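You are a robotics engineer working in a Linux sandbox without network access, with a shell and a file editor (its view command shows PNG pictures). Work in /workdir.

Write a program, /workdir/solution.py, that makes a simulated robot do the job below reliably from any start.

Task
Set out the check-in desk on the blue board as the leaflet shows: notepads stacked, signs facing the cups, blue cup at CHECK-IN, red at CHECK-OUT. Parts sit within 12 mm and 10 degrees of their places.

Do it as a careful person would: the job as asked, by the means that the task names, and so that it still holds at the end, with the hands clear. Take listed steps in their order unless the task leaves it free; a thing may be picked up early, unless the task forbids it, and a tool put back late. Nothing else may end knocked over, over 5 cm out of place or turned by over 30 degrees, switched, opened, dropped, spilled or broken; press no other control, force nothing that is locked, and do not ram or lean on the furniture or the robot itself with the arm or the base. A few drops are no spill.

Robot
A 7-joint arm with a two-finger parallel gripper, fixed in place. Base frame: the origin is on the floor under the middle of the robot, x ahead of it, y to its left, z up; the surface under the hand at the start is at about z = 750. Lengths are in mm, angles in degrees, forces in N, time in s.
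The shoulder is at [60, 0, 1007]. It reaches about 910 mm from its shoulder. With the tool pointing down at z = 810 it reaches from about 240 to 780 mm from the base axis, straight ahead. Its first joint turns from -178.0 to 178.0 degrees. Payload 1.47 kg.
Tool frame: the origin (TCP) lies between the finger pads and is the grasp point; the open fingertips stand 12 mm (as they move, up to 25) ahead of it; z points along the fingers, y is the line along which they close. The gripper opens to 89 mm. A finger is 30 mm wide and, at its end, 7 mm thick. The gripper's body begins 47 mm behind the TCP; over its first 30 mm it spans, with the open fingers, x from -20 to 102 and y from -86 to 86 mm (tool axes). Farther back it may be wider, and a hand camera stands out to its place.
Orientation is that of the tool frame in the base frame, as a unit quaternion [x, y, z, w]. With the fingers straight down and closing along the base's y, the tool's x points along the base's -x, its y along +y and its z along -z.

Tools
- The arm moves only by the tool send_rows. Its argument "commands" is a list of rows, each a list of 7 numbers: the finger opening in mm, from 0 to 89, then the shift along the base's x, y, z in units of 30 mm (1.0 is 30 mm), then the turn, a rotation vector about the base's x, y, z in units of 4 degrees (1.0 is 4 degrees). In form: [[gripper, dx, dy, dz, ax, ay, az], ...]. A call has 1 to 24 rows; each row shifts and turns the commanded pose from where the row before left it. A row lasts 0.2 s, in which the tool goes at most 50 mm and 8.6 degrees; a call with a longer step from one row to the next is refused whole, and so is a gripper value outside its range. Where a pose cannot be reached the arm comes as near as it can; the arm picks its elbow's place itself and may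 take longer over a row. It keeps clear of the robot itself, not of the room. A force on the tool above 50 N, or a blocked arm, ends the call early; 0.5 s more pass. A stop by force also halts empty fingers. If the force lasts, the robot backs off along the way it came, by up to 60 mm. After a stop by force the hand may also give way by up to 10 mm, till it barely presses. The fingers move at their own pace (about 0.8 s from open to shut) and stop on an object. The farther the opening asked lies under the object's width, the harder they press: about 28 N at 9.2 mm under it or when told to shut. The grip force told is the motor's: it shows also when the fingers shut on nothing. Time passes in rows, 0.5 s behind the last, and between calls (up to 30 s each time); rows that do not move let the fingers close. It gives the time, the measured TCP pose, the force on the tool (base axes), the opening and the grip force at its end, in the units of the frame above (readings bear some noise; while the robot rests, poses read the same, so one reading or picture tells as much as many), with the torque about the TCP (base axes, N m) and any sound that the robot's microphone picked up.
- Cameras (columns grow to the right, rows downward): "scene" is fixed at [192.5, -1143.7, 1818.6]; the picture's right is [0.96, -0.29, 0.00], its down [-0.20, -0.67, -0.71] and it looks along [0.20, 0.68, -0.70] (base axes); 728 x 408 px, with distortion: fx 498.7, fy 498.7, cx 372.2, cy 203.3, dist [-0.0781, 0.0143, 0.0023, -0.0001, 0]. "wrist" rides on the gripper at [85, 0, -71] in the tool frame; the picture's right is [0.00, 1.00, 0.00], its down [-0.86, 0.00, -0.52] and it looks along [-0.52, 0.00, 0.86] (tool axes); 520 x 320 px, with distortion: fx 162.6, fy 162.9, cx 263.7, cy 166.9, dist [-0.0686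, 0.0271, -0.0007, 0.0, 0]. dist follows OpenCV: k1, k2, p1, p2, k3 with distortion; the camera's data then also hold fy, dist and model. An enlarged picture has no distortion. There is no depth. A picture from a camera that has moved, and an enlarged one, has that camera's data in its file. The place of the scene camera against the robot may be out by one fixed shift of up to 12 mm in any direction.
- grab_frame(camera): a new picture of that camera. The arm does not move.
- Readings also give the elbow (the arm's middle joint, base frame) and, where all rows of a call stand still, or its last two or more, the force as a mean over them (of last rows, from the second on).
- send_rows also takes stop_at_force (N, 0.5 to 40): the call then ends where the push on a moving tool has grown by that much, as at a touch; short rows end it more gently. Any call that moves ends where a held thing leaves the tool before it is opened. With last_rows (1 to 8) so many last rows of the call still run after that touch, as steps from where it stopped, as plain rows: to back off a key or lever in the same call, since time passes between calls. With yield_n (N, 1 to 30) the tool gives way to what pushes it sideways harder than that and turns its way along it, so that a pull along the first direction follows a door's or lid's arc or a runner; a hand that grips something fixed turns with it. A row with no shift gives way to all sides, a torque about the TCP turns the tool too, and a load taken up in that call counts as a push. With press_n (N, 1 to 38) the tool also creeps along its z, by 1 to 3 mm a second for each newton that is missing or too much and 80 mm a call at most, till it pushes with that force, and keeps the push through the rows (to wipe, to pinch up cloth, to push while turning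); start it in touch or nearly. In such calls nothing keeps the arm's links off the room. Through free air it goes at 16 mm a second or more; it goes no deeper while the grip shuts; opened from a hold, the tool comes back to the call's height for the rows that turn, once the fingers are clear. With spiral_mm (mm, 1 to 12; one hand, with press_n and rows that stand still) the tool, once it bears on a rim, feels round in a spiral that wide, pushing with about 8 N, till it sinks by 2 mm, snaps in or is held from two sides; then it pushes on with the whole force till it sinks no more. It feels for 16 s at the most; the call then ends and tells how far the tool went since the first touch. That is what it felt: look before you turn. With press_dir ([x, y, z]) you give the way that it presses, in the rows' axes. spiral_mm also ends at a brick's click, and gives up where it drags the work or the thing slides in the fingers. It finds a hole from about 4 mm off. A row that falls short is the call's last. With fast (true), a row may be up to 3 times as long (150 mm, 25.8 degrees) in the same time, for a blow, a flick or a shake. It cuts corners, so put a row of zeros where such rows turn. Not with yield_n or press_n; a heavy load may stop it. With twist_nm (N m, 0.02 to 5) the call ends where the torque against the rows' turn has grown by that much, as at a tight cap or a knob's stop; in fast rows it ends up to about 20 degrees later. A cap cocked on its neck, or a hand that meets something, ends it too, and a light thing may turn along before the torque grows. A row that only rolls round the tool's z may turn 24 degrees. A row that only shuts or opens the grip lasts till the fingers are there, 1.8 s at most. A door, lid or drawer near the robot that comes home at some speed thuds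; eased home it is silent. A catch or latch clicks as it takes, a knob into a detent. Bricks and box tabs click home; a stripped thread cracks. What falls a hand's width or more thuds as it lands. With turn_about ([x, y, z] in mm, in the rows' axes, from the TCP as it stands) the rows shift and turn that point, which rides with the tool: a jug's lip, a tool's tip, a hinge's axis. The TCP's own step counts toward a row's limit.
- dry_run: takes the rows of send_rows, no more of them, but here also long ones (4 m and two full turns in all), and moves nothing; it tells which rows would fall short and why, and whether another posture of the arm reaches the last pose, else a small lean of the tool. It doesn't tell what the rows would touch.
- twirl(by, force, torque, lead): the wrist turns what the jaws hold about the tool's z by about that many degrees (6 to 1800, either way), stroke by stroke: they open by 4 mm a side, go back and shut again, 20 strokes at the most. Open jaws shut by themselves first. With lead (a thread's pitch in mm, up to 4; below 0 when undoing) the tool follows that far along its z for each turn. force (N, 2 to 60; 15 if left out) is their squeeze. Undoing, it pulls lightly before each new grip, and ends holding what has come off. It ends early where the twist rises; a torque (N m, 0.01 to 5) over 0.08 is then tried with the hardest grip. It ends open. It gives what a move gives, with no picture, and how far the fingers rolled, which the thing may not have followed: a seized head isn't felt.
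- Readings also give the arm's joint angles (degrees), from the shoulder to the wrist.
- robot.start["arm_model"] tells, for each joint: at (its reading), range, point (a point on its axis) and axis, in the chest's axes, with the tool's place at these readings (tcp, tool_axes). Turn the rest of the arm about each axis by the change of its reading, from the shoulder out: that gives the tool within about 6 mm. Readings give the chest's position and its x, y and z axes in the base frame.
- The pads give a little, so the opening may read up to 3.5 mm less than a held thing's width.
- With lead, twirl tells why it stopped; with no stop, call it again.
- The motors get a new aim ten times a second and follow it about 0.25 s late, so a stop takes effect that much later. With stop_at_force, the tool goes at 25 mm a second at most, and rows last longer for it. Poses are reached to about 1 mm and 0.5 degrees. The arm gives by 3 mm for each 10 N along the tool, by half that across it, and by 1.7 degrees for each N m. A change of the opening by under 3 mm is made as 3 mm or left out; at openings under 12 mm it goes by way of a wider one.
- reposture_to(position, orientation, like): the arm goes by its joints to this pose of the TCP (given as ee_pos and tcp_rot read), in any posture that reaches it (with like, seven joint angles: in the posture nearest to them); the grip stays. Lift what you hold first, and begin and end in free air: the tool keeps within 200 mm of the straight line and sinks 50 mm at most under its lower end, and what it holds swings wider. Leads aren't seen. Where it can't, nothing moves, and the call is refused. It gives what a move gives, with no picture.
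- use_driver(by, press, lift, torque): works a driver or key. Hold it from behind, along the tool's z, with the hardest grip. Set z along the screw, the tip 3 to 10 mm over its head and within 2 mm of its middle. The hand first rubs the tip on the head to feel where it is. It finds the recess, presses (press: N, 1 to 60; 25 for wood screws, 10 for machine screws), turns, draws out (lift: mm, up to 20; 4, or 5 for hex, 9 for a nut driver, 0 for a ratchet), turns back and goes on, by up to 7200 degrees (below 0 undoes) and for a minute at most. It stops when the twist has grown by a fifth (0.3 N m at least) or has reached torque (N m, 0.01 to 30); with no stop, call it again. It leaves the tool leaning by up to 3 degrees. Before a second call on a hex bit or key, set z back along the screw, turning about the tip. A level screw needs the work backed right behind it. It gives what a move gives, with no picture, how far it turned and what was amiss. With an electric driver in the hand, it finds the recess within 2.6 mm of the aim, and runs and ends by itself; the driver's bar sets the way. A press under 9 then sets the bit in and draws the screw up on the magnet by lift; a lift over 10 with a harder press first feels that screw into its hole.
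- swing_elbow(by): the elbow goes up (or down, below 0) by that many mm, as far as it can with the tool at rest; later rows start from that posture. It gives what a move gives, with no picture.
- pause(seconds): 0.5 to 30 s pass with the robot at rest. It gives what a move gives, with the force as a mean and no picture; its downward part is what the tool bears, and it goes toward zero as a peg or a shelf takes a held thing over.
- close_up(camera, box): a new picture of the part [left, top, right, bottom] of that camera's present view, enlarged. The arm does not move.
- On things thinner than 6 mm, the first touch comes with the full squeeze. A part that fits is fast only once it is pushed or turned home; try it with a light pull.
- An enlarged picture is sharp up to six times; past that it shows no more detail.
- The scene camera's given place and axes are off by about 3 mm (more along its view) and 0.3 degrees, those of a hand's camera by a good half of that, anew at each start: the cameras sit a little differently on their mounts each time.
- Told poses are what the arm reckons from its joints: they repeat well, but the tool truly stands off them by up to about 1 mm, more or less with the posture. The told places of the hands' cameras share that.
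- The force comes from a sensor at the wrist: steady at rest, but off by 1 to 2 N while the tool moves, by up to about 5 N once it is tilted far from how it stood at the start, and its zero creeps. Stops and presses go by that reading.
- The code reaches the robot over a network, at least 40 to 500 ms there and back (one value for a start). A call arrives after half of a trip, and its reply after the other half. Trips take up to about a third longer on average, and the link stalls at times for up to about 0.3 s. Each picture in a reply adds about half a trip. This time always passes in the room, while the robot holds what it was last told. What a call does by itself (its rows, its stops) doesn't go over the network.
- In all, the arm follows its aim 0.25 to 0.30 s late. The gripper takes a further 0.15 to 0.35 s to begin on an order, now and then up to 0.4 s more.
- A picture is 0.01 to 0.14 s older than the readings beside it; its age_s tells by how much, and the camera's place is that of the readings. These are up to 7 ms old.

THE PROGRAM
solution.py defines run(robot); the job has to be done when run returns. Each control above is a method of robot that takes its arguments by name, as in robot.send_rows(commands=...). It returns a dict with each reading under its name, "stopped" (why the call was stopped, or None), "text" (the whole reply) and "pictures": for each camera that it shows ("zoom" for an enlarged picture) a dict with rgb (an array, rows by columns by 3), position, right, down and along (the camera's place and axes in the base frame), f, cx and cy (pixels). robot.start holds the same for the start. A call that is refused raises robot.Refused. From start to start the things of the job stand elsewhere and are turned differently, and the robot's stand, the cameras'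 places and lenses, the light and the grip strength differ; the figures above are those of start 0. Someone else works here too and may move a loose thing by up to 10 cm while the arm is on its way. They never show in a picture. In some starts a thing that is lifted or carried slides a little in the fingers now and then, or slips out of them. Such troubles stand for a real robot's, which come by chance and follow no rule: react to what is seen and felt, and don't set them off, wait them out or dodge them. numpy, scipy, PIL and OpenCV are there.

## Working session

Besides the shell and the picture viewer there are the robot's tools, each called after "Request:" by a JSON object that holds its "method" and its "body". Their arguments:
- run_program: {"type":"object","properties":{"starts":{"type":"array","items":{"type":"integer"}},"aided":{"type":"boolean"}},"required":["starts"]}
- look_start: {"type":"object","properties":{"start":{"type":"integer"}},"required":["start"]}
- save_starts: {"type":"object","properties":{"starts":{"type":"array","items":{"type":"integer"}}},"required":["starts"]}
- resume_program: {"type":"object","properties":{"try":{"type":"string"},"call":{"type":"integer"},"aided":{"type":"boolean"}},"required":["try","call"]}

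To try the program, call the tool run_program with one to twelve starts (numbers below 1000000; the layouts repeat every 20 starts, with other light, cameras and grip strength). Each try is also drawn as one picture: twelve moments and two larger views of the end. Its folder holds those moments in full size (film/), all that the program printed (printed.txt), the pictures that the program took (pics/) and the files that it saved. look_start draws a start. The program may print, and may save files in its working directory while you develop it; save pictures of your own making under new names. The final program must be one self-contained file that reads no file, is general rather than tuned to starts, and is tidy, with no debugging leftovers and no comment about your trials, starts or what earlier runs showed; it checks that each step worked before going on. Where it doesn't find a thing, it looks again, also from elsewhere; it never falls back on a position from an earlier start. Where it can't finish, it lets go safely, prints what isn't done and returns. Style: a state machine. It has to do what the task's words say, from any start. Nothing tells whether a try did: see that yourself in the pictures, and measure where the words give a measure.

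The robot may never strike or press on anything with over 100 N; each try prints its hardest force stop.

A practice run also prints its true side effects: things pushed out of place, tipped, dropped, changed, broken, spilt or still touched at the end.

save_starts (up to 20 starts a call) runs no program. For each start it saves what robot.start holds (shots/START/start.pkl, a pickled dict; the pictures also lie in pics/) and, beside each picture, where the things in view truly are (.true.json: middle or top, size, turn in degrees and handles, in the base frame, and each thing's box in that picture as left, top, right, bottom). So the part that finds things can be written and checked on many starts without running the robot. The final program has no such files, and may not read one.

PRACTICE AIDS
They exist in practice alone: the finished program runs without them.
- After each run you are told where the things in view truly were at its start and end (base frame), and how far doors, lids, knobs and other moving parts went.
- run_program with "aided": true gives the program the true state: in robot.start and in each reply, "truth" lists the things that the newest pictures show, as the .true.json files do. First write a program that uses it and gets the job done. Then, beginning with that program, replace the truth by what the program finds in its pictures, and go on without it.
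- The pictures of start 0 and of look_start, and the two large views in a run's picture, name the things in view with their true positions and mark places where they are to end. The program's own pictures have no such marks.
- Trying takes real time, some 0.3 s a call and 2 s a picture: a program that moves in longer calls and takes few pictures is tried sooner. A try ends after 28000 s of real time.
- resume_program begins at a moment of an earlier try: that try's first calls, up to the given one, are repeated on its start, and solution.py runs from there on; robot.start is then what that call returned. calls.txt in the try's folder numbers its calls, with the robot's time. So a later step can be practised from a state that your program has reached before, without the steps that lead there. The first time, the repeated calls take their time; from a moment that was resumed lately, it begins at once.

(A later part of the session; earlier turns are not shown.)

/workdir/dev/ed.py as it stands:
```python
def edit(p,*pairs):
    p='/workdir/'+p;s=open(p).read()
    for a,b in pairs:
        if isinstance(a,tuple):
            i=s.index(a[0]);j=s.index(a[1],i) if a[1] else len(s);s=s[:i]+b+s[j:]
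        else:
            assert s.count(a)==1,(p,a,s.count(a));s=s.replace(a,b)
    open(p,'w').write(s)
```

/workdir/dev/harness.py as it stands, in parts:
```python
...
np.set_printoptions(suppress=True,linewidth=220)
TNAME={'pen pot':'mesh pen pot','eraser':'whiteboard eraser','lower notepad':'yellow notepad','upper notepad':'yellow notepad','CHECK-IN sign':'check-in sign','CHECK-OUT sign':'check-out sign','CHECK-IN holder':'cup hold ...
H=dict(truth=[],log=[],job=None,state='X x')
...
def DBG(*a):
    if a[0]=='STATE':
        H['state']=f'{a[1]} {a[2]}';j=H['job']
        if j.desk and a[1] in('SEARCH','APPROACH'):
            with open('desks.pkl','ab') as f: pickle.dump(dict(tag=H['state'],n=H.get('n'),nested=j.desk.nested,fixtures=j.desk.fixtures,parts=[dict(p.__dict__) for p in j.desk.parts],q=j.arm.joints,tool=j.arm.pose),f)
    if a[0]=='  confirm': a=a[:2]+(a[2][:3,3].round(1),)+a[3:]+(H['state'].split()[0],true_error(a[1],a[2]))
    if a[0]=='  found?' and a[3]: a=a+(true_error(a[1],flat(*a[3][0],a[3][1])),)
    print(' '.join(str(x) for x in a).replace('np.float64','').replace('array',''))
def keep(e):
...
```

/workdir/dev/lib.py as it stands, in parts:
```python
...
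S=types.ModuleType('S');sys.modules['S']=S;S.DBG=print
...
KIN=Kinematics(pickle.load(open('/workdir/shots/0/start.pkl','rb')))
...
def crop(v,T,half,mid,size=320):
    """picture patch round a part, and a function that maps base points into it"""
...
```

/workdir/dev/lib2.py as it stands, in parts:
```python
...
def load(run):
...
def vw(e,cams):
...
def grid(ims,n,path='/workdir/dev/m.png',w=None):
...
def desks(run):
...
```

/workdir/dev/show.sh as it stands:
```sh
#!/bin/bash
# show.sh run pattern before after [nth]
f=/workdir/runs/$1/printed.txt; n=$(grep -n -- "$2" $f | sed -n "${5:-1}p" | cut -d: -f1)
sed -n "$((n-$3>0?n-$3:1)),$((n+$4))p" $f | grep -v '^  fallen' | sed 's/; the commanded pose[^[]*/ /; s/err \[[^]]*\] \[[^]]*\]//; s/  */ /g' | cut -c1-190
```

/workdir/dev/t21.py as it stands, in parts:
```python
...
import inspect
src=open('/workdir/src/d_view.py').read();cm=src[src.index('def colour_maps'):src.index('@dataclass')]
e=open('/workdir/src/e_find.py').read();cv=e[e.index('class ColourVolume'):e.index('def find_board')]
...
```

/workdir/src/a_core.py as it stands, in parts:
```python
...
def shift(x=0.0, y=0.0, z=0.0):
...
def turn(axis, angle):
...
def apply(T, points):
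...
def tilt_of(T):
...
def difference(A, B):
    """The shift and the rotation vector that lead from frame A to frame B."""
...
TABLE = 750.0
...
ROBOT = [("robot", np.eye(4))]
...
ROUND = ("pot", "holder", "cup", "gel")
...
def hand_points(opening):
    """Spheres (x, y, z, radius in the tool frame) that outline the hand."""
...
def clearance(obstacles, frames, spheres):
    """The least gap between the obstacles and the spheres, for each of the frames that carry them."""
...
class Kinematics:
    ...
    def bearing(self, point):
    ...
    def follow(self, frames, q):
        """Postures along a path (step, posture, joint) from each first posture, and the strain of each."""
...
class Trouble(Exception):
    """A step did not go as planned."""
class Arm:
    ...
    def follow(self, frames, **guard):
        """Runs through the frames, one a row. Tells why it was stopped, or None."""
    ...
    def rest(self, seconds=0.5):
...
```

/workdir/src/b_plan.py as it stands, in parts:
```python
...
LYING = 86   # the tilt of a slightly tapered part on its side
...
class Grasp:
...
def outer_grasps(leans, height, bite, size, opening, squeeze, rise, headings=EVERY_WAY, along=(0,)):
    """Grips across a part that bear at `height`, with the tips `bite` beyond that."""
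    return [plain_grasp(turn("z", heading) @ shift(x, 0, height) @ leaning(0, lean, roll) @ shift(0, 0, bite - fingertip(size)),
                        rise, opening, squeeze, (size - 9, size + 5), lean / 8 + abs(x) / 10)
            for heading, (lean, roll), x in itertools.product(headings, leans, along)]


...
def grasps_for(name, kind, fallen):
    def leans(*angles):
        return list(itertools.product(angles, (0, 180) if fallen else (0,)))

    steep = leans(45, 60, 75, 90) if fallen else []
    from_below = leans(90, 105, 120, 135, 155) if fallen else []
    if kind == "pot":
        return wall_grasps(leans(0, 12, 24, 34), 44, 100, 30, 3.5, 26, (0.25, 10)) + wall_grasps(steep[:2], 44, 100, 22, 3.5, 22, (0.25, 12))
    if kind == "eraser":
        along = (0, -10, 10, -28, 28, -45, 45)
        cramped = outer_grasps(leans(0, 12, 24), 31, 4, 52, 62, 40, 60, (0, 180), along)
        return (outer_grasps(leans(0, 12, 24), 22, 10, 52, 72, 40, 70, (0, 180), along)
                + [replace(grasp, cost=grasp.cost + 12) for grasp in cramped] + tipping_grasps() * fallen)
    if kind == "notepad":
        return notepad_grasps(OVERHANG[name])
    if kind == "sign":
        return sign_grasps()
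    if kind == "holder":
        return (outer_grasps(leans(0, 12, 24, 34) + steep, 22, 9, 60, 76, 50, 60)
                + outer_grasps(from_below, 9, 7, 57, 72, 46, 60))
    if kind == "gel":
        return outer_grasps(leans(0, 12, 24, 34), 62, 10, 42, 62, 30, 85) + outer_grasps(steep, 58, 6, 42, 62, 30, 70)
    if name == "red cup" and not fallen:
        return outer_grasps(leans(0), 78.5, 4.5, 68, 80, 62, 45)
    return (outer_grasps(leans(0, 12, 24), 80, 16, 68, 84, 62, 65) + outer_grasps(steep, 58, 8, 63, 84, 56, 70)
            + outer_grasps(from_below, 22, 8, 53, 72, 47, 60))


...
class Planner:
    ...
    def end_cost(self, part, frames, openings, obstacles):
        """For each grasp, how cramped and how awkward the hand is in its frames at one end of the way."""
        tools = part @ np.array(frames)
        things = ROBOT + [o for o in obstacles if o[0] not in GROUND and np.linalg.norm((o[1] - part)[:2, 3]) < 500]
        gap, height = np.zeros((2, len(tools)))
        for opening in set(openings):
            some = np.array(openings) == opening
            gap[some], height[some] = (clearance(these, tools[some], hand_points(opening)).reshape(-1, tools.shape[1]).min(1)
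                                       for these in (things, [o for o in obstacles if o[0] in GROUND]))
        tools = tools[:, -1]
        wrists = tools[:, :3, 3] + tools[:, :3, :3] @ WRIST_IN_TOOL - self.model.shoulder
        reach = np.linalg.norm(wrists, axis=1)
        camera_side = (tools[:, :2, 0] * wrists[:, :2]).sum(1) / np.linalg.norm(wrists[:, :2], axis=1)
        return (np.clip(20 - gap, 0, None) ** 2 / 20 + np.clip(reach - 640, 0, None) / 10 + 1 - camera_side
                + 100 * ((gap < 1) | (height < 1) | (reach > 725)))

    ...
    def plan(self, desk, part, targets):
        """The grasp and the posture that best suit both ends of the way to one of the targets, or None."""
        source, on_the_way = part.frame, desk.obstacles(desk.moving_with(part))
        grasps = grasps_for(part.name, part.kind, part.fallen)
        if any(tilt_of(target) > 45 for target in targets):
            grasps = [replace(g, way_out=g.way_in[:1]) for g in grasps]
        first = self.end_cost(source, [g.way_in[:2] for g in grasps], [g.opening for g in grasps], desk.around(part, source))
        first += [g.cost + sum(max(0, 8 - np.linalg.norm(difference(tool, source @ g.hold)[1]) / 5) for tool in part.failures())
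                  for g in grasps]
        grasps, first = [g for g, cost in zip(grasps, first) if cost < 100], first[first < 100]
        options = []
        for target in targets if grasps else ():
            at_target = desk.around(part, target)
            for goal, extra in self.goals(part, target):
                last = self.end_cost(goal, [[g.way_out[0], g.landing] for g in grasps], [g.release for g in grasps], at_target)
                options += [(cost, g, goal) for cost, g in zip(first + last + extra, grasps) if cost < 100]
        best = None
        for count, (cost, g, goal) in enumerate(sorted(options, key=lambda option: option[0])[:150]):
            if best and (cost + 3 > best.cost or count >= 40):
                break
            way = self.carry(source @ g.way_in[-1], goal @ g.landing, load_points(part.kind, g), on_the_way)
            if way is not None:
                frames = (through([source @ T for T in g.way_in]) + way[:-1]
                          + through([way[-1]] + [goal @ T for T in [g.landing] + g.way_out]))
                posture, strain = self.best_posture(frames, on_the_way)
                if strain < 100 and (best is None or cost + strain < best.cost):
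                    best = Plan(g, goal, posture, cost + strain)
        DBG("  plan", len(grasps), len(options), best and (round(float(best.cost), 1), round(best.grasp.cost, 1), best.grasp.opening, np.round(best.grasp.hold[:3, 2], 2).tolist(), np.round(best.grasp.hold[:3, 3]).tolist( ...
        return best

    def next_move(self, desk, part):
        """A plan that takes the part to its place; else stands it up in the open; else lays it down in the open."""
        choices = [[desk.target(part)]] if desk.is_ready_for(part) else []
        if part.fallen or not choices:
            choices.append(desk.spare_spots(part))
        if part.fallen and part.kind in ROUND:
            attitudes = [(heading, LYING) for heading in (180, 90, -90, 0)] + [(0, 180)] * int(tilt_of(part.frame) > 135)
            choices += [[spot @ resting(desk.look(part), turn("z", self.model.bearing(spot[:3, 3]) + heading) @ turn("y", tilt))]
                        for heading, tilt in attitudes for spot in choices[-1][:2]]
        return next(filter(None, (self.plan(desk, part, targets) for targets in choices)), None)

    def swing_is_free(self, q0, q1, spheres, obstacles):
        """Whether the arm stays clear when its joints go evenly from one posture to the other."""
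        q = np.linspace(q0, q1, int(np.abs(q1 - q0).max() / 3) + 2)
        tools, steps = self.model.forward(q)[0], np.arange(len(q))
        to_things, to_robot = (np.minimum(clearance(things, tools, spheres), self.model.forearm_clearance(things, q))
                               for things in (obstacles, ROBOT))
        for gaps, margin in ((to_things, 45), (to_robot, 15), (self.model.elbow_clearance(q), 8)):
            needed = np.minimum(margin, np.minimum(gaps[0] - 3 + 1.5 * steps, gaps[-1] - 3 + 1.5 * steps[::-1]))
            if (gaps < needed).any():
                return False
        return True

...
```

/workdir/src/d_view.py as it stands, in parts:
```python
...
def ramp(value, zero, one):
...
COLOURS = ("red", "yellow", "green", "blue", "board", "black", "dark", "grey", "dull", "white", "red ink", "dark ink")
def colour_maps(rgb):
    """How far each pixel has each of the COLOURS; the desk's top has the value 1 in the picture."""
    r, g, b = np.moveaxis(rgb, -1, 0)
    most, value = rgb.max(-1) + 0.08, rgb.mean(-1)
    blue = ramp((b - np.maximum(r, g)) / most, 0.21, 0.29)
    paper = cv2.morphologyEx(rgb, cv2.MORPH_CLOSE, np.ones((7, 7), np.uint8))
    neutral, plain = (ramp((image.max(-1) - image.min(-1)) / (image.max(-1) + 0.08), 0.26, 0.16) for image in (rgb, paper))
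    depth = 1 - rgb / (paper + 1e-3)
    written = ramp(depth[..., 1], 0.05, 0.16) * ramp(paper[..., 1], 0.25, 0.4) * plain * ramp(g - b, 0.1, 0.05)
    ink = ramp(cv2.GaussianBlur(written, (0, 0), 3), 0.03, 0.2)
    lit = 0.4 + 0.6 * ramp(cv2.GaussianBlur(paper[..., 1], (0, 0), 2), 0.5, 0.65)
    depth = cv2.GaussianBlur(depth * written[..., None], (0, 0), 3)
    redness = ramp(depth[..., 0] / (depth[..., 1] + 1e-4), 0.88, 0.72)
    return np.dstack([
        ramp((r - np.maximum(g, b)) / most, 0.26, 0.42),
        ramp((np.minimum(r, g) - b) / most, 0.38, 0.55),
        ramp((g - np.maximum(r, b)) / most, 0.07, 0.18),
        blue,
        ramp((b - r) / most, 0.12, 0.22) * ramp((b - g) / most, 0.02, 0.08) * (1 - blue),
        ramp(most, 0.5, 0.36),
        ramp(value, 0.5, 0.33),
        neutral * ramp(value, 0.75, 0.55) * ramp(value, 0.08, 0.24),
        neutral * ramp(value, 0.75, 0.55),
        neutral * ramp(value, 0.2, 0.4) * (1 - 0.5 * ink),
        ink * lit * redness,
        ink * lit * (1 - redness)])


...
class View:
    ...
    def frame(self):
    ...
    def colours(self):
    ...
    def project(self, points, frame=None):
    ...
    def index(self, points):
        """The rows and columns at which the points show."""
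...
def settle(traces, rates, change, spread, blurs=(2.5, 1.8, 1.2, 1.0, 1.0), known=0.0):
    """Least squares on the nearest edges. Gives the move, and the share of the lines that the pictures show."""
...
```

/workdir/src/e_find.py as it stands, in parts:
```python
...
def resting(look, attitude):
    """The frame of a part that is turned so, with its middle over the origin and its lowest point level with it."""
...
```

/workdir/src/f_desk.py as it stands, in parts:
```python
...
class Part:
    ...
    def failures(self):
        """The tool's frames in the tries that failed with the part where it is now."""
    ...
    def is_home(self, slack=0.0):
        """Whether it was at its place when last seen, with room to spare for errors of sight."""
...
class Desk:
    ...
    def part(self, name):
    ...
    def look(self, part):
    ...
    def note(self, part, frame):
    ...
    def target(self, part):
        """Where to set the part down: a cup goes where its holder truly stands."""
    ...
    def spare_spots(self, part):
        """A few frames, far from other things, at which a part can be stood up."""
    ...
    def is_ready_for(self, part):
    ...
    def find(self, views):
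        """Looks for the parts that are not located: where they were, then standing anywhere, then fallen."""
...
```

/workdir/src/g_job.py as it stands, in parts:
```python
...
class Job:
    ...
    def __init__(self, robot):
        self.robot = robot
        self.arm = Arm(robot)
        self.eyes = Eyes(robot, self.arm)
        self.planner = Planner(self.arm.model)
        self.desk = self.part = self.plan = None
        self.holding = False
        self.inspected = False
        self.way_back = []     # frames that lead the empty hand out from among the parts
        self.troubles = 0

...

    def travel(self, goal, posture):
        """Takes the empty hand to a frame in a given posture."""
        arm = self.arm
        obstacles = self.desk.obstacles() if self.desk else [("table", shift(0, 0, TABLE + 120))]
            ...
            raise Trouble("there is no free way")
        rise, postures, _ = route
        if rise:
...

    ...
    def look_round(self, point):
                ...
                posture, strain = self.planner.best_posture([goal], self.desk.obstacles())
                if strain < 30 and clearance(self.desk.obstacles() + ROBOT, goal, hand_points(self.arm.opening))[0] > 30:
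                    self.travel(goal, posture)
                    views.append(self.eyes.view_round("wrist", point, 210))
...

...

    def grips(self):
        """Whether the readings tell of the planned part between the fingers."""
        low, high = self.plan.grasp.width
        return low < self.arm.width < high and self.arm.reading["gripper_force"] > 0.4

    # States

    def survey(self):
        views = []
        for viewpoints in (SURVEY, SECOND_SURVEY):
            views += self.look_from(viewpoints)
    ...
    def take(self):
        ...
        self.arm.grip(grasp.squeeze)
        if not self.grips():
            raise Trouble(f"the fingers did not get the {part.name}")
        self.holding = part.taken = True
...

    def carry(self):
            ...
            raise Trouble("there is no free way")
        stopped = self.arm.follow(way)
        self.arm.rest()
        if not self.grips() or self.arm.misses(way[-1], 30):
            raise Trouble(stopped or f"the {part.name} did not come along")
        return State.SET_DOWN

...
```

```bash
cd /workdir && cp -r src old/src_1100 && cat > /tmp/e.py <<'E'
import sys;sys.path.insert(0,'dev')
from ed import edit
edit('src/b_plan.py',
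('''                        rise, opening, squeeze, (size - 9, size + 5), lean / 8 + abs(x) / 10)''',
 '''                        rise, opening, squeeze, (squeeze - 2, size + 5), lean / 8 + abs(x) / 10)'''),
('return outer_grasps(leans(0), 78.5, 4.5, 68, 80, 62, 45)','return outer_grasps(leans(0), 78.5, 4.5, 66, 80, 56, 45)'),
('outer_grasps(leans(0, 12, 24), 80, 16, 68, 84, 62, 65)','outer_grasps(leans(0, 12, 24), 80, 16, 66, 84, 57, 65)'),
('''        """For each grasp, how cramped and how awkward the hand is in its frames at one end of the way."""
        tools = part @ np.array(frames)
''','''        """For each grasp, how cramped and how awkward the hand is between its two frames at one end of the way."""
        far, near = np.moveaxis(part @ np.array(frames), 1, 0)
        tools = np.stack([far + t * (near - far) for t in (0, 0.4, 0.65, 0.85, 1)], 1)
'''),
('''        first += [g.cost + sum(max(0, 8 - np.linalg.norm(difference(tool, source @ g.hold)[1]) / 5) for tool in part.failures())''',
 '''        first += [g.cost + sum(max(0, 15 - np.linalg.norm(difference(tool, source @ g.hold)[1]) / 3) for tool in part.failures())'''),
(('    def next_move(self, desk, part):','    def swing_is_free'),'''    def next_move(self, desk, part):
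        """A plan that takes the part to its place. Where that is hard, one that stands or lays it in the open."""
        choices = [(0, [desk.target(part)])] if desk.is_ready_for(part) else []
        if part.fallen or not choices:
            spots = desk.spare_spots(part)
            choices.append((20, spots))
            if part.fallen and part.kind in ROUND:
                attitudes = [(heading, LYING) for heading in (180, 90, -90, 0)] + [(0, 180)] * int(tilt_of(part.frame) > 135)
                choices += [(35, [spot @ resting(desk.look(part), turn("z", self.model.bearing(spot[:3, 3]) + heading) @ turn("y", tilt))])
                            for heading, tilt in attitudes for spot in spots[:2]]
        best = None
        for extra, targets in choices:
            if best and best.cost < extra + 15:
                break
            plan = self.plan(desk, part, targets)
            if plan and (best is None or plan.cost + extra < best.cost):
                best = replace(plan, cost=plan.cost + extra)
        return best

'''))
edit('src/g_job.py',
(('    def travel(self, goal, posture):','        rise, postures, _ = route'),'''    def route_to(self, goal, posture):
        obstacles = self.desk.obstacles() if self.desk else [("table", shift(0, 0, TABLE + 120))]
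        return self.planner.route(self.arm.pose, self.arm.joints, goal, posture, hand_points(self.arm.opening), obstacles)

    def travel(self, goal, posture):
        """Takes the empty hand to a frame in a given posture."""
        arm, route = self.arm, self.route_to(goal, posture)
        if route is None:
            raise Trouble("there is no free way")
'''),
('''                if strain < 30 and clearance(self.desk.obstacles() + ROBOT, goal, hand_points(self.arm.opening))[0] > 30:
''','''                gap = clearance(self.desk.obstacles() + ROBOT, goal, hand_points(self.arm.opening))[0]
                if strain < 30 and gap > 30 and self.route_to(goal, posture):
'''),
(('    def grips(self):','    # States'),'''    def grips(self):
        """Whether the readings tell of the planned part between the fingers; a soft cup may take a moment to settle."""
        low, high = self.plan.grasp.width
        for _ in range(3):
            self.arm.rest()
            if low < self.arm.width < high and self.arm.reading["gripper_force"] > 0.6:
                return True
        return False

'''),
('''        stopped = self.arm.follow(way)
        self.arm.rest()
''','''        stopped = self.arm.follow(way)
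'''),
('''        self.arm.rest()
        if not self.grips():
            raise Trouble(f"the {part.name} has slipped out")''','''        if not self.grips():
            raise Trouble(f"the {part.name} has slipped out")'''),
('''        self.holding = False
        self.arm.rest()
        if self.grips():''','''        self.holding = False
        if self.grips():'''))
E
python3 /tmp/e.py && cat > dev/t35.py <<'E'
from lib2 import *
P=Planner(KIN)
S.DBG=lambda *a:print(*[str(x).replace('np.float64','') for x in a])
D=[x for x in desks('020_start113') if x[0]=='APPROACH CHECK-IN holder']
for tag,desk,st in (D[1],D[2],D[4]):
    p=desk.part('CHECK-IN holder');print(p.frame[:3,3].round(),round(tilt_of(p.frame)),len(p.failures()))
    for i in range(4):
        t0=time.time();pl=P.next_move(desk,p)
        if not pl: break
        print('   ->',pl.goal[:3,3].round(),round(tilt_of(pl.goal)),round(time.time()-t0));desk.note(p,pl.goal)
        if p.is_home(): break
E
cd dev && export OMP_NUM_THREADS=1 && (python3 t12.py 0 5 > /tmp/a.txt 2>&1 & python3 t35.py; wait; cat /tmp/a.txt)
```

```text
[428.  -2. 784.] 87 0
  plan 24 0 None
  plan 24 0 None
  plan 24 46 (23.6, 11.2, 72, [0.97, -0.26, -0.0], [-13.0, 4.0, 9.0], [14.0, -3.0, -0.0, 141.0, -27.0, 51.0, -137.0], [540.0, 279.0, 778.0])
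  plan 24 24 (37.1, 11.2, 72, [0.87, 0.5, -0.0], [-12.0, -7.0, 9.0], [-15.0, -8.0, -0.0, 148.0, 35.0, 45.0, 147.0], [518.0, -491.0, 778.0])
  plan 24 35 (21.1, 11.2, 72, [0.97, 0.26, -0.0], [-13.0, -4.0, 9.0], [-5.0, -11.0, 0.0, 150.0, 13.0, 38.0, -6.0], [534.0, 258.0, 778.0])
  plan 24 31 (21.1, 11.2, 72, [0.97, 0.26, -0.0], [-13.0, -4.0, 9.0], [-5.0, -11.0, 0.0, 150.0, 13.0, 38.0, -6.0], [497.0, -490.0, 778.0])
  plan 24 46 (21.1, 11.2, 72, [0.97, 0.26, -0.0], [-13.0, -4.0, 9.0], [-5.0, -11.0, 0.0, 150.0, 13.0, 38.0, -6.0], [519.0, 285.0, 778.0])
  plan 24 34 (21.1, 11.2, 72, [0.97, 0.26, -0.0], [-13.0, -4.0, 9.0], [-5.0, -11.0, 0.0, 150.0, 13.0, 38.0, -6.0], [519.0, -469.0, 778.0])
  plan 24 46 (19.4, 11.2, 72, [0.97, 0.26, -0.0], [-13.0, -4.0, 9.0], [-5.0, -11.0, 0.0, 150.0, 13.0, 38.0, -6.0], [513.0, 264.0, 778.0])
  plan 24 46 (19.4, 11.2, 72, [0.97, 0.26, -0.0], [-13.0, -4.0, 9.0], [-5.0, -11.0, 0.0, 150.0, 13.0, 38.0, -6.0], [497.0, -468.0, 778.0])
   -> [ 497. -468.  778.] 86 20
  plan 41 0 None
  plan 41 0 None
  plan 41 82 (21.9, 11.2, 72, [0.87, -0.5, -0.0], [-12.0, 7.0, 9.0], [-34.0, 45.0, -0.0, 76.0, -33.0, 67.0, -151.0], [540.0, 279.0, 778.0])
  plan 41 62 (25.9, 11.2, 72, [0.87, 0.5, -0.0], [-12.0, -7.0, 9.0], [-59.0, 45.0, -1.0, 76.0, 34.0, 67.0, 150.0], [518.0, -491.0, 778.0])
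  plan 41 73 (13.4, 11.2, 72, [0.97, 0.26, -0.0], [-13.0, -4.0, 9.0], [-53.0, 39.0, -1.0, 82.0, 19.0, 58.0, -17.0], [534.0, 258.0, 778.0])
   -> [534. 258. 778.] 86 21
  plan 52 131 (6.4, 3.0, 76, [0.41, -0.0, -0.91], [-5.0, 0.0, 32.0], [60.0, 52.0, -2.0, 83.0, -50.0, 87.0, 141.0], [304.0, 50.0, 756.0])
   -> [304.  50. 756.] 0 1
[429.   1. 784.] 86 1
  plan 22 0 None
  plan 22 0 None
  plan 22 44 (23.1, 11.2, 72, [0.97, -0.26, -0.0], [-13.0, 4.0, 9.0], [14.0, -2.0, -0.0, 141.0, -27.0, 51.0, -136.0], [540.0, 279.0, 778.0])
  plan 22 24 (38.8, 11.2, 72, [0.87, 0.5, -0.0], [-12.0, -7.0, 9.0], [-15.0, -8.0, -0.0, 149.0, 36.0, 44.0, 148.0], [518.0, -491.0, 778.0])
  plan 22 35 (24.8, 13.1, 72, [0.97, -0.0, 0.26], [-13.0, 0.0, 5.0], [2.0, -19.0, 2.0, 163.0, -27.0, 22.0, 38.0], [534.0, 258.0, 778.0])
  plan 22 29 (25.6, 13.1, 72, [0.93, -0.25, 0.26], [-13.0, 3.0, 5.0], [14.0, -12.0, 1.0, 154.0, -46.0, 39.0, 61.0], [497.0, -490.0, 778.0])
  plan 22 44 (24.0, 11.2, 72, [0.97, -0.26, -0.0], [-13.0, 4.0, 9.0], [14.0, -2.0, -0.0, 141.0, -27.0, 51.0, -136.0], [519.0, 285.0, 778.0])
  plan 22 32 (24.1, 11.2, 72, [0.97, -0.26, -0.0], [-13.0, 4.0, 9.0], [14.0, -2.0, -0.0, 141.0, -27.0, 51.0, -136.0], [519.0, -469.0, 778.0])
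  plan 22 44 (23.1, 13.1, 72, [0.97, -0.0, 0.26], [-13.0, 0.0, 5.0], [2.0, -19.0, 2.0, 163.0, -27.0, 22.0, 38.0], [513.0, 264.0, 778.0])
  plan 22 44 (23.1, 13.1, 72, [0.97, -0.0, 0.26], [-13.0, 0.0, 5.0], [2.0, -19.0, 2.0, 163.0, -27.0, 22.0, 38.0], [497.0, -468.0, 778.0])
   -> [540. 279. 778.] 86 18
  plan 53 86 (14.3, 4.2, 76, [0.48, -0.28, -0.83], [-5.0, 3.0, 31.0], [30.0, 31.0, 0.0, 157.0, 0.0, -60.0, 0.0], [304.0, 50.0, 756.0])
   -> [304.  50. 756.] 0 3
[429.   1. 784.] 86 3
  plan 22 0 None
  plan 22 0 None
  plan 22 44 (22.4, 11.2, 72, [0.97, -0.26, -0.0], [-13.0, 4.0, 9.0], [14.0, -3.0, -0.0, 141.0, -27.0, 50.0, -136.0], [540.0, 279.0, 778.0])
  plan 22 24 (38.1, 11.2, 72, [0.87, 0.5, -0.0], [-12.0, -7.0, 9.0], [-15.0, -8.0, -0.0, 149.0, 37.0, 44.0, 147.0], [518.0, -491.0, 778.0])
  plan 22 35 (24.5, 13.1, 72, [0.93, -0.25, 0.26], [-13.0, 3.0, 5.0], [14.0, -12.0, 1.0, 155.0, -45.0, 38.0, 61.0], [534.0, 258.0, 778.0])
  plan 22 29 (24.8, 13.1, 72, [0.93, -0.25, 0.26], [-13.0, 3.0, 5.0], [14.0, -12.0, 1.0, 155.0, -45.0, 38.0, 61.0], [497.0, -490.0, 778.0])
  plan 22 44 (23.4, 11.2, 72, [0.97, -0.26, -0.0], [-13.0, 4.0, 9.0], [14.0, -3.0, -0.0, 141.0, -27.0, 50.0, -136.0], [519.0, 285.0, 778.0])
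  plan 22 32 (23.4, 11.2, 72, [0.97, -0.26, -0.0], [-13.0, 4.0, 9.0], [14.0, -3.0, -0.0, 141.0, -27.0, 50.0, -136.0], [519.0, -469.0, 778.0])
  plan 22 44 (23.1, 13.1, 72, [0.93, -0.25, 0.26], [-13.0, 3.0, 5.0], [14.0, -12.0, 1.0, 155.0, -45.0, 38.0, 61.0], [513.0, 264.0, 778.0])
  plan 22 44 (23.1, 13.1, 72, [0.93, -0.25, 0.26], [-13.0, 3.0, 5.0], [14.0, -12.0, 1.0, 155.0, -45.0, 38.0, 61.0], [497.0, -468.0, 778.0])
   -> [540. 279. 778.] 86 17
  plan 53 86 (14.3, 4.2, 76, [0.56, -0.0, -0.83], [-6.0, 0.0, 31.0], [30.0, 31.0, 0.0, 157.0, 0.0, -60.0, 0.0], [304.0, 50.0, 756.0])
   -> [304.  50. 756.] 0 3
010_start1 pot c0 h36/54 g69/69 | eraser c1 h70/122 g16/16 | notepad c10 h99/124 g8/4 | notepad c7 h58/64 g8/9 | sign c14 h65/119 g56/15 | sign c10 h81/126 g40/15 | holder c10 h58/70 g14/14 | holder c4 h59/70 g17/17 | cup c7 h55/70 g67/71 | cup c1 h78/108 g90/82 | gel c6 h54/70 g53/55
010_start19 pot c0 h35/50 g69/69 | eraser c0 h68/122 g16/16 | notepad c8 h47/56 g8/4 | notepad c10 h59/64 g8/9 | sign c9 h50/63 g40/15 | sign c12 h82/126 g40/15 | holder c7 h59/70 g14/14 | holder c2 h58/70 g17/17 | cup c7 h55/70 g64/68 | cup c0 h77/108 g90/82 | gel c23 h45/66 g52/52
011_start3 pot c0 h36/50 g69/69 | eraser c1 h81/122 g16/16 | notepad c10 h104/124 g8/4 | notepad c7 h58/64 g8/9 | sign c10 h49/63 g40/15 | sign c11 h84/126 g40/15 | holder c4 h59/70 g17/17 | holder c5 h58/70 g14/14 | cup c5 h58/74 g69/73 | cup c1 h78/108 g90/82 | gel c14 h52/70 g52/52
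011_start4 pot c0 h36/50 g65/69 | eraser c1 h70/122 g16/16 | notepad c11 h100/124 g8/4 | notepad c5 h55/64 g9/9 | sign c19 h54/90 g56/15 | sign c9 h87/126 g40/15 | holder c7 h58/70 g17/17 | holder c5 h57/70 g14/14 | cup c6 h56/70 g69/73 | cup c2 h78/108 g90/82 | gel c9 h54/70 g52/52
011_start6 pot c0 h37/50 g69/69 | eraser c0 h64/122 g16/16 | notepad c11 h102/124 g8/4 | notepad c5 h54/64 g9/9 | sign c17 h70/123 g56/15 | sign c8 h82/126 g40/15 | holder c7 h57/70 g17/17 | holder c3 h59/70 g14/14 | cup c5 h56/70 g69/73 | cup c2 h78/108 g90/82 | gel c10 h52/70 g48/49
```

```bash
cd /workdir && dev/show.sh 020_start116 "no free way" 22 8 1; echo; dev/show.sh 020_start116 "no free way" 14 3 12; echo ....; grep -n "OUT holder" runs/020_start118/printed.txt | grep -E "found|confirm|DROPP" | sed 's/  */ /g' | cut -c1-170
```

```text
 at [ 632.9 -171.3 830.4] F [ 0.4 -0.5 0.3] w 75.5 q [-17 31 0 98 0 49 -24]
 confirm CHECK-OUT holder [ 634.7 -171.4 797.2] 0.68 0.85 1.28 [0.7 0. ] TAKE ERR [ 0.7 -1.4 1.2 0. ]
 at [ 633.5 -170.8 830.4] F [ 0.4 -0.6 0.4] w 75.5 q [-16 31 0 98 -1 48 -23]
 grip 50 -> 60.2 24.0 F [ 0.4 -0.6 0.8] [0.09, 0.08, 0.02] [633.5, -170.8, 830.4]
STATE CARRY CHECK-OUT holder 737.7
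 at [ 633.5 -170.8 845.4] F [ 0.3 -0.4 0. ] w 60.2 q [-16 30 0 97 -1 50 -23]
DROPPED CHECK-OUT holder [313.3, -252.9, 853.4] {"('cup', [342.0, -254.0, 771.0], 0, [756.0, 787.0])"}
stopped: let go on purpose [313.3, -252.9, 853.4] [ 0.4 -0.4 0.5]
carry: let go on purpose
STATE RECOVER CHECK-OUT holder 750.8
 grip 76 -> 75.5 0.1 F [ 0.5 -0.4 0.5] [0.05, 0.1, 0.02] [313.3, -252.9, 853.4]
STATE CHOOSE CHECK-OUT holder 755.0
STATE SEARCH CHECK-OUT holder 755.0
 at [ 313.3 -252.9 916.8] F [ 0.7 -0.6 0.3] w 75.5 q [-32 -18 -13 144 -5 54 -20]
 repo [ 344.8 -204.2 930.5] want [-34 -18 5 142 -11 60 27] q [-33 -18 3 142 -12 60 28] None
 repo [ 367.3 -154.2 943.7] want [-37 -18 22 139 -16 66 74] q [-36 -18 21 139 -17 66 74] None
 repo [ 383.3 -102.1 956.5] want [-40 -18 40 137 -22 73 121] q [-39 -18 39 137 -22 72 121] None
 at [ 383.3 -102.1 956.5] F [-1.2 -2.1 1.5] w 75.5 q [-39 -18 39 137 -22 73 122]
 at [ 383.6 -102.1 1056.6] F [-1.3 -1.8 1.3] w 75.5 q [-38 -23 35 125 -20 86 112]
 repo [ 254.1 -168.8 1058.7] want [-34 -55 12 149 -18 78 63] q [-34 -55 12 149 -18 78 63] None
 repo [ 218.9 -158.8 982.7] want [-31 -86 -10 173 -16 69 14] q [-31 -86 -10 173 -16 69 14] None
 at [ 218.9 -158.8 982.7] F [-1.1 -1.4 0.6] w 75.5 q [-31 -87 -11 173 -16 69 14]
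search: there is no free way
STATE RECOVER CHECK-OUT holder 769.7
STATE CHOOSE CHECK-OUT holder 769.7
STATE SEARCH CHECK-OUT holder 769.7
 repo [ 260.4 -162.5 1045. ] want [-20 -52 0 148 -22 80 67] q [-21 -52 1 148 -21 80 66] None
 repo [ 383.3 -102.1 1056.5] want [ -9 -18 11 124 -27 91 120] q [ -9 -18 11 124 -27 91 120] None
 at [ 383.3 -102.1 956.5] F [-1.3 -1.8 1.7] w 75.5 q [-10 -14 11 136 -29 76 128]
 repo [ 269.8 -162.7 1000.7] want [-20 -50 1 154 -23 73 71] q [-21 -50 1 154 -22 73 70] None
 repo [ 218.9 -158.8 982.7] want [-31 -86 -10 173 -16 69 14] q [-31 -87 -10 173 -16 69 14] None

 found? red cup 3 (([481.7, 22.3, 756. ]), (-0.0), (0.11), 0.08, (2.3), 0, False) ERR [178.7 273.3 -4. 0. ]
STATE CHOOSE CHECK-OUT sign 1305.2
STATE SEARCH CHECK-OUT sign 1305.2
 repo [ 308. -12.1 1008.2] want [ -8 -43 14 146 -6 82 39] q [ -8 -43 14 146 -6 82 39] None
 repo [343.2 -61. 988.1] want [-24 -31 26 142 -13 77 80] q [-24 -32 26 142 -14 77 80] None
 repo [ 375.4 -102.8 956.5] want [-39 -19 38 138 -21 73 121] q [-37 -19 37 138 -22 73 122] None
 at [ 375.4 -102.8 956.5] F [-1.2 -1.8 1.5] w 22.1 q [-37 -19 37 138 -22 73 122]
 at [ 375.2 -102.8 1056.6] F [-1.3 -1.8 1.3] w 22.1 q [-37 -24 34 126 -20 87 113]
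 repo [ 243.3 -166.4 1059.6] want [-34 -57 12 149 -18 80 64] q [-34 -57 12 149 -18 80 64] None
 repo [ 209.9 -156.1 982.7] want [-31 -90 -10 173 -17 72 15] q [-31 -90 -10 173 -16 72 14] None
 at [ 209.9 -156.1 982.7] F [-1.1 -1.4 0.8] w 22.1 q [-31 -89 -10 173 -16 72 14]
search: there is no free way
STATE RECOVER CHECK-OUT sign 1321.1
STATE CHOOSE CHECK-OUT sign 1321.1
STATE SEARCH CHECK-OUT sign 1321.1
....
29: found? CHECK-OUT holder 1 None
40: found? CHECK-OUT holder 3 (([743.3, -66.8, 750.1]), (0.0), (0.55), 0.98, (8.9), 0, False) ERR [-0.7 -0.8 0.1 0. ]
374: confirm CHECK-OUT holder [743.1 -66.3 750.3] 0.71 0.98 2.0 [0.5 0. ] APPROACH ERR [-0.9 -0.3 0.3 0. ]
378: confirm CHECK-OUT holder [743.6 -66.4 750.5] 0.62 0.94 1.38 [0.5 0. ] TAKE ERR [-0.4 -0.4 0.5 0. ]
383:DROPPED CHECK-OUT holder [564.3, -39.9, 849.1] {"('cup', [606.0, -42.0, 810.0], 4, [792.0, 827.0])"}
410: found? CHECK-OUT holder 1 (([578.3, -48.4, 792. ]), (1.0), (0.11), 0.2, (5.0), 0, True) ERR [-27.7 -6.4 0. 0. ] tilt 4
415: found? CHECK-OUT holder 3 (([593.4, -58. , 817.1]), (-162.9), (0.4), 0.73, (4.8), 100, True) ERR [-12.6 -16. 25.1 0. ] tilt 4
437: found? CHECK-OUT holder 1 (([553.8, -35.1, 792. ]), (1.0), (0.1), 0.08, (12.4), 0, True) ERR [-52.2 6.9 0. 0. ] tilt 4
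442: found? CHECK-OUT holder 3 (([589.5, -43.5, 815.2]), (175.8), (0.39), 0.73, (13.1), 110, True) ERR [-16.5 -1.5 23.2 0. ] tilt 4
456: found? CHECK-OUT holder 1 (([553.6, -38.6, 792. ]), (1.0), (0.1), 0.07, (16.7), 0, True) ERR [-52.4 3.4 0. 0. ] tilt 4
461: found? CHECK-OUT holder 3 (([605.9, -40.7, 795.4]), (-7.1), (0.44), 0.62, (18.1), 10, True) ERR [-0.1 1.3 3.4 0. ] tilt 4
480: found? CHECK-OUT holder 1 (([578.5, -47.3, 792. ]), (1.0), (0.12), 0.19, (5.0), 0, True) ERR [-27.5 -5.3 0. 0. ] tilt 4
485: found? CHECK-OUT holder 3 (([604.5, -41.7, 795.3]), (83.2), (0.48), 0.54, (5.0), 3, True) ERR [-1.5 0.3 3.3 0. ] tilt 4
507: found? CHECK-OUT holder 1 (([553.3, -36.8, 792.1]), (1.0), (0.1), 0.08, (12.5), 0, True) ERR [-52.7 5.2 0.1 0. ] tilt 4
512: found? CHECK-OUT holder 3 (([604. , -41.7, 793.7]), (-160.9), (0.45), 0.61, (13.1), 0, True) ERR [-2. 0.3 1.7 0. ] tilt 4
526: found? CHECK-OUT holder 1 (([553.2, -37.1, 792.1]), (1.0), (0.11), 0.06, (16.5), 0, True) ERR [-52.8 4.9 0.1 0. ] tilt 4
531: found? CHECK-OUT holder 3 (([603.9, -41.7, 793.8]), (-171.1), (0.45), 0.63, (18.1), 0, True) ERR [-2.1 0.3 1.8 0. ] tilt 4
608: found? CHECK-OUT holder 1 (([553.3, -36.7, 791.9]), (1.0), (0.1), 0.09, (7.6), 0, True) ERR [-52.7 5.3 -0.1 0. ] tilt 4
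615: found? CHECK-OUT holder 3 (([594.6, -46.5, 808.4]), (-19.6), (0.37), 0.84, (8.1), 36, True) ERR [-11.4 -4.5 16.4 0. ] tilt 4
623: confirm CHECK-OUT holder [598.7 -41.8 807.9] 0.31 0.64 2.0 [6.3 1.8] APPROACH ERR [-7.3 0.2 15.9 0. ] tilt 4
654: found? CHECK-OUT holder 1 (([594.7, -47. , 808. ]), (-17.6), (0.41), 0.84, (8.1), 35, True) ERR [-11.3 -5. 16. 0. ] tilt 4
661: found? CHECK-OUT holder 3 (([594.7, -47. , 808. ]), (-17.6), (0.41), 0.84, (8.1), 35, True) ERR [-11.3 -5. 16. 0. ] tilt 4
672: confirm CHECK-OUT holder [597.1 -45.8 807.9] 0.43 0.87 2.0 [2.6 1.6] APPROACH ERR [-8.9 -3.8 15.9 0. ] tilt 4
676: confirm CHECK-OUT holder [597.9 -42. 808.1] 0.46 0.73 1.37 [3.8 3.8] TAKE ERR [-8.1 -0. 16.1 0. ] tilt 4
713: found? CHECK-OUT holder 1 (([589.1, -37.7, 807.7]), (-32.8), (0.42), 0.85, (7.9), 37, True) ERR [-10.9 -3.7 15.7 0. ]
720: found? CHECK-OUT holder 3 (([589.1, -37.7, 807.7]), (-32.8), (0.42), 0.85, (7.9), 37, True) ERR [-10.9 -3.7 15.7 0. ]
729: confirm CHECK-OUT holder [595.1 -37.4 806.4] 0.36 0.57 2.0 [6.2 3.3] APPROACH ERR [-4.9 -3.4 14.4 0. ]
733: confirm CHECK-OUT holder [595. -30.8 806.4] 0.38 0.57 1.18 [6.7 4.6] TAKE ERR [-5. 3.2 14.4 0. ]
766: found? CHECK-OUT holder 1 (([588.6, -36.9, 807. ]), (-34.0), (0.43), 0.84, (7.8), 37, True) ERR [-11.4 -2.9 15. 0. ]
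773: found? CHECK-OUT holder 3 (([588.6, -36.9, 807. ]), (-34.0), (0.43), 0.84, (7.8), 37, True) ERR [-11.4 -2.9 15. 0. ]
782: confirm CHECK-OUT holder [592.4 -32.3 806.8] 0.37 0.56 1.94 [5.9 2. ] APPROACH ERR [-7.6 1.7 14.8 0. ]
786: confirm CHECK-OUT holder [594.3 -37.6 807.3] 0.31 0.57 1.35 [5.6 0.8] TAKE ERR [-5.7 -3.6 15.3 0. ]
819: found? CHECK-OUT holder 1 (([588.5, -36.9, 807.7]), (-37.7), (0.43), 0.85, (7.9), 38, True) ERR [-11.5 -2.9 15.7 0. ]
826: found? CHECK-OUT holder 3 (([588.5, -36.9, 807.7]), (-37.7), (0.43), 0.85, (7.9), 38, True) ERR [-11.5 -2.9 15.7 0. ]
837: confirm CHECK-OUT holder [589.6 -34.8 807.4] 0.43 0.82 2.0 [2.4 2.5] APPROACH ERR [-10.4 -0.8 15.4 0. ]
841: confirm CHECK-OUT holder [591.3 -35.8 807.9] 0.46 0.48 1.56 [2. 2.7] TAKE ERR [-8.7 -1.8 15.9 0. ]
853: confirm CHECK-OUT holder [ 308.7 -153.9 756. ] 0.24 0.42 1.63 [5.9 0. ] VERIFY ERR [25.7 -9.9 0. 0. ]
881: found? CHECK-OUT holder 1 (([ 292.4, -151.7, 756. ]), (119.9), (0.28), 0.69, (5.6), 0, True) ERR [ 9.4 -7.7 0. 0. ]
888: found? CHECK-OUT holder 3 (([ 281.8, -144. , 756.1]), (-110.4), (0.52), 0.87, (5.4), 0, True) ERR [-1.2 0. 0.1 0. ]
897: confirm CHECK-OUT holder [ 282.4 -144.2 756.3] 0.66 0.96 1.69 [0.6 0. ] APPROACH ERR [-0.6 -0.2 0.3 0. ]
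901: confirm CHECK-OUT holder [ 282.6 -144.4 756.4] 0.72 0.96 1.13 [0.3 0. ] TAKE ERR [-0.4 -0.4 0.4 0. ]
912: confirm CHECK-OUT holder [ 303.6 -151.2 756.2] 0.67 0.97 1.71 [0.8 0. ] VERIFY ERR [-1.4 -0.2 0.2 0. ]
```

```bash
cd /workdir/dev && cat > t36.py <<'E'
from lib2 import *
L,B,cams=load('020_start118')
es=[e for e in L if e['tag']=='SEARCH CHECK-OUT holder'][:5]
T=shift(606,-42,794);ims=[];ms=[]
for e in es:
    v=vw(e,cams);im,f=crop(v,T,55,np.array([0,0,15.]),220);ims.append(im)
    c=apply(T,[0,0,15.]);u=v.project(c);s=220/2/(55*v.focal[0]/((c-v.frame[:3,3])@v.frame[:3,2]));A=np.array([[s,0,110-s*u[0]],[0,s,110-s*u[1]]])
    ms.append(cv2.warpAffine(np.ascontiguousarray(v.colours[...,[COLOURS.index(k) for k in('grey','dull','dark')]]),A,(220,220)))
    P=apply(T,[(-29,0,15),(0,29,15),(0,-29,15),(0,0,5)]);print((v.rgb/v.camera.white)[v.index(P)].round(2).tolist())
grid(ims+ms,5)
E
python3 t36.py | sed 's/\(\.[0-9][0-9]\)[0-9]*/\1/g'
```

```text
[[0.68, 0.68, 0.64], [0.28, 0.25, 0.14], [0.15, 0.15, 0.17], [0.74, 0.76, 0.77]]
[[0.25, 0.21, 0.09], [0.58, 0.56, 0.46], [0.33, 0.33, 0.34], [0.44, 0.46, 0.49]]
[[0.46, 0.43, 0.33], [0.28, 0.31, 0.31], [0.46, 0.41, 0.28], [0.46, 0.47, 0.50]]
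[[0.31, 0.34, 0.34], [0.41, 0.43, 0.44], [0.23, 0.25, 0.27], [0.43, 0.44, 0.46]]
[[0.30, 0.25, 0.07], [0.31, 0.34, 0.34], [0.43, 0.40, 0.31], [0.52, 0.56, 0.57]]
```

View /workdir/dev/m.png

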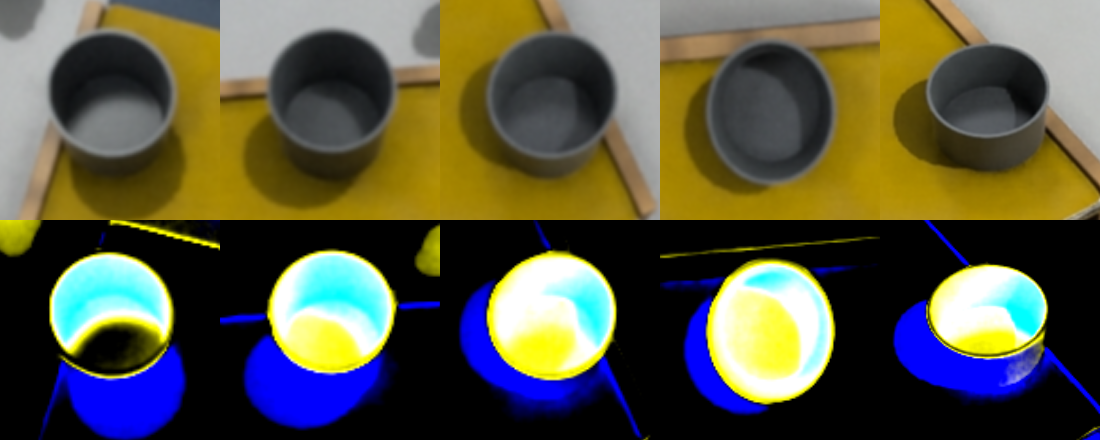

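```bash
cd /workdir && cat > /tmp/e.py <<'E'
import sys;sys.path.insert(0,'dev')
from ed import edit
edit('src/d_view.py',
('''    neutral, plain = (ramp((image.max(-1) - image.min(-1)) / (image.max(-1) + 0.08), 0.26, 0.16) for image in (rgb, paper))
''','''    unyellowed = np.dstack([r, g, b + 0.7 * np.clip(np.minimum(r, g) - b, 0, None)])   # the notepads tint what stands by them
    neutral, plain, grey = (ramp((image.max(-1) - image.min(-1)) / (image.max(-1) + 0.08), 0.26, 0.16)
                            for image in (rgb, paper, unyellowed))
'''),
('        neutral * ramp(value, 0.75, 0.55) * ramp(value, 0.08, 0.24),','        grey * ramp(value, 0.75, 0.55) * ramp(value, 0.08, 0.24),'))
E
python3 /tmp/e.py; cd dev; cat > t37.py <<'E'
from lib2 import *
L,B,cams=load('020_start118')
es=[e for e in L if e['tag']=='SEARCH CHECK-OUT holder'][:5]
tag,desk,st=[x for x in desks('020_start118') if x[0]=='SEARCH CHECK-OUT holder'][0]
S.DBG=lambda *a:print(*[str(x).replace('np.float64','') for x in a])
desk.find([vw(e,cams) for e in es])
E
export OMP_NUM_THREADS=1; (python3 t37.py | cut -c1-200 > /tmp/a.txt & python3 t33.py | grep -v plan; wait; cat /tmp/a.txt); cat t19.py
```

```text
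106 True [406. -17. 786.] (406, -16, 786) 86 4
   -> [529. 257. 778.] 86 9
   -> [305.  49. 756.] 0 5
110 True [409. -19. 787.] (410, -20, 786) 86 4
   -> [536. 269. 778.] 86 11
   -> [304.  50. 756.] 0 6
109 True [726. -32. 765.] (726, -32, 765) 178 4
   -> [ 534. -443.  781.] 180 18
   -> [ 534. -443.  781.] 180 23
   -> [ 534. -443.  781.] 180 21
   -> [ 534. -443.  781.] 180 23
111 True [ 496. -145.  787.] (498, -144, 785) 86 4
   -> [ 303. -151.  756.] 0 4
  found? CHECK-OUT holder 1 (array([578.3, -48.4, 792. ]), (1.0), (0.11), 0.24, (5.0), 0, True)
  fallen CHECK-OUT holder [((0.52), 0.77, 10), ((0.5), 0.79, 10), ((0.5), 0.78, 9), ((0.5), 0.77, 6), ((0.51), 0.75, 3), ((0.48), 0.76, 0), ((0.44), 0.77, 6), ((0.47), 0.72, 7)]
  fallen CHECK-OUT holder [((0.53), 0.78, 3), ((0.51), 0.79, 10), ((0.51), 0.78, 9)]
  fallen CHECK-OUT holder [((0.52), 0.79, 3), ((0.52), 0.79, 10), ((0.51), 0.78, 9)]
  fallen CHECK-OUT holder [((0.52), 0.79, 3)]
  found? CHECK-OUT holder 3 (array([604.4, -41.8, 795.4]), (-12.1), (0.47), 0.79, (5.0), 3, True)
# survey regression on new-format logs
from cases import *
def run1(r):
    L,B,cams=load(r);es=[e for e in L if e['tag'].startswith('SURVEY')][:19];views=[vw(e,cams) for e in es];del L
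    th=things(es);d=Desk(B);S.DBG=lambda *a:None;rec={}
    ss=Desk.search_standing
    def spy(self,part,*a):
        o=ss(self,part,*a);rec.setdefault(part.name,[]).extend((s,self.nested) for s in o);return o
    Desk.search_standing=spy;t0=time.time();d.find(views);Desk.search_standing=ss;row=[]
    for p in d.parts:
        if p is d.red and d.nested: continue
        if not p.located: row.append(p.name+' MISSING');continue
        e=min(np.linalg.norm((T-p.frame)[:3,3]) for k,T,t in th if t['name']==TN[p.name])
        sc=sorted(((s.score,np.linalg.norm((s.frame-p.frame)[:3,3]),n) for s,n in rec[p.name]),reverse=True)
        wrong=[s for s,dd,n in sc if (min(np.linalg.norm((T-x.frame)[:3,3]) for k,T,t in th if t['name']==TN[p.name] for x,_ in rec[p.name] if x.score==s)>8) or (p is d.blue and not n)]
        row.append(f'{p.kind[:3]} {sc[0][0]:.2f}/{max(wrong,default=0):.2f} e{e:.0f}')
    print(r[-2:],d.nested,' | '.join(row),f'{time.time()-t0:.0f}s',flush=True)
for s in sys.argv[2:]: run1(f'{sys.argv[1]}_start{s}')
```

```bash
cd /workdir && cat > /tmp/e.py <<'E'
import sys;sys.path.insert(0,'dev')
from ed import edit
edit('src/b_plan.py',
('choices += [(35, [spot','choices += [(25, [spot'),
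('''            if plan and (best is None or plan.cost + extra < best.cost):
                best = replace(plan, cost=plan.cost + extra)
        return best
''','''            if plan and tilt_of(plan.goal) > 45:
                extra += self.onward_cost(desk, part, plan.goal, tilt_of(plan.goal) > 135)
            if plan and (best is None or plan.cost + extra < best.cost):
                best = replace(plan, cost=plan.cost + extra)
        return best

    def onward_cost(self, desk, part, frame, inverted):
        """How hard it would be to take the part from the frame to its place."""
        present, part.frame = part.frame, frame
        plan = None if inverted else self.plan(desk, part, [part.place])
        part.frame = present
        return plan.cost if plan else 100 + 200 * inverted
'''))
E
python3 /tmp/e.py; cd dev; export OMP_NUM_THREADS=1; (python3 t35.py | grep -v plan > /tmp/a.txt & python3 t33.py | grep -v plan; wait; cat /tmp/a.txt); (python3 t19.py 018 78 79 80 81 > /tmp/a.txt & python3 t19.py 018 82 83 84 85; wait; cat /tmp/a.txt)
```

```text
106 True [406. -17. 786.] (406, -16, 786) 86 4
   -> [ 547. -425.  778.] 86 26
   -> [305.  49. 756.] 0 3
110 True [409. -19. 787.] (410, -20, 786) 86 3
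   -> [530. 248. 778.] 86 30
   -> [304.  50. 756.] 0 1
109 True [726. -32. 765.] (726, -32, 765) 178 3
   -> [523. 292. 778.] 86 19
   -> [306.  51. 756.] 0 2
111 True [ 496. -145.  787.] (498, -144, 785) 86 4
   -> [ 303. -151.  756.] 0 3
[428.  -2. 784.] 87 0
   -> [534. 258. 778.] 86 35
   -> [304.  50. 756.] 0 1
[429.   1. 784.] 86 1
   -> [534. 258. 778.] 86 35
   -> [304.  50. 756.] 0 1
[429.   1. 784.] 86 3
   -> [534. 258. 778.] 86 34
   -> [304.  50. 756.] 0 1
82 True pot 0.59/0.14 e0 | era 0.53/0.18 e1 | not 0.61/0.32 e1 | not 0.58/0.32 e1 | sig 0.52/0.19 e1 | sig 0.52/0.11 e0 | hol 0.59/0.18 e1 | hol 0.58/0.18 e1 | cup 0.58/0.39 e1 | gel 0.40/0.04 e1 16s
83 True pot 0.59/0.12 e1 | era 0.54/0.14 e1 | not 0.64/0.29 e1 | not 0.59/0.29 e2 | sig 0.52/0.23 e0 | sig 0.58/0.30 e1 | hol 0.61/0.13 e1 | hol 0.59/0.13 e1 | cup 0.65/0.43 e0 | gel 0.41/0.05 e0 19s
84 True pot 0.53/0.18 e2 | era 0.48/0.18 e2 | not 0.62/0.29 e2 | not 0.55/0.29 e1 | sig 0.55/0.14 e3 | sig 0.50/0.29 e2 | hol 0.54/0.18 e2 | hol 0.50/0.18 e2 | cup 0.51/0.28 e2 | gel 0.38/0.03 e2 18s
85 True pot 0.54/0.09 e2 | era 0.37/0.17 e1 | not 0.62/0.30 e2 | not 0.53/0.24 e3 | sig 0.50/0.20 e2 | sig 0.49/0.30 e2 | hol 0.50/0.12 e2 | hol 0.45/0.12 e1 | cup 0.47/0.27 e2 | gel 0.35/0.03 e2 16s
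78 True pot 0.58/0.20 e1 | era 0.44/0.20 e2 | not 0.61/0.33 e2 | not 0.60/0.33 e2 | sig 0.47/0.23 e1 | sig 0.55/0.27 e2 | hol 0.60/0.29 e1 | hol 0.57/0.29 e1 | cup 0.56/0.39 e1 | gel 0.45/0.03 e1 15s
79 True pot 0.55/0.11 e1 | era 0.44/0.20 e2 | not 0.61/0.32 e2 | not 0.60/0.32 e2 | sig 0.50/0.26 e1 | sig 0.54/0.30 e1 | hol 0.61/0.14 e1 | hol 0.57/0.14 e1 | cup 0.58/0.38 e1 | gel 0.42/0.03 e1 21s
80 True pot 0.56/0.20 e2 | era 0.62/0.27 e2 | not 0.71/0.33 e1 | not 0.69/0.39 e2 | sig 0.60/0.20 e3 | sig 0.54/0.27 e1 | hol 0.57/0.18 e2 | hol 0.55/0.18 e2 | cup 0.65/0.40 e1 | gel 0.39/0.12 e2 18s
81 True pot 0.58/0.18 e3 | era 0.50/0.22 e3 | not 0.61/0.30 e3 | not 0.57/0.33 e3 | sig 0.55/0.16 e4 | sig 0.54/0.15 e3 | hol 0.57/0.14 e3 | hol 0.56/0.14 e4 | cup 0.62/0.43 e3 | gel 0.42/0.05 e3 16s
```

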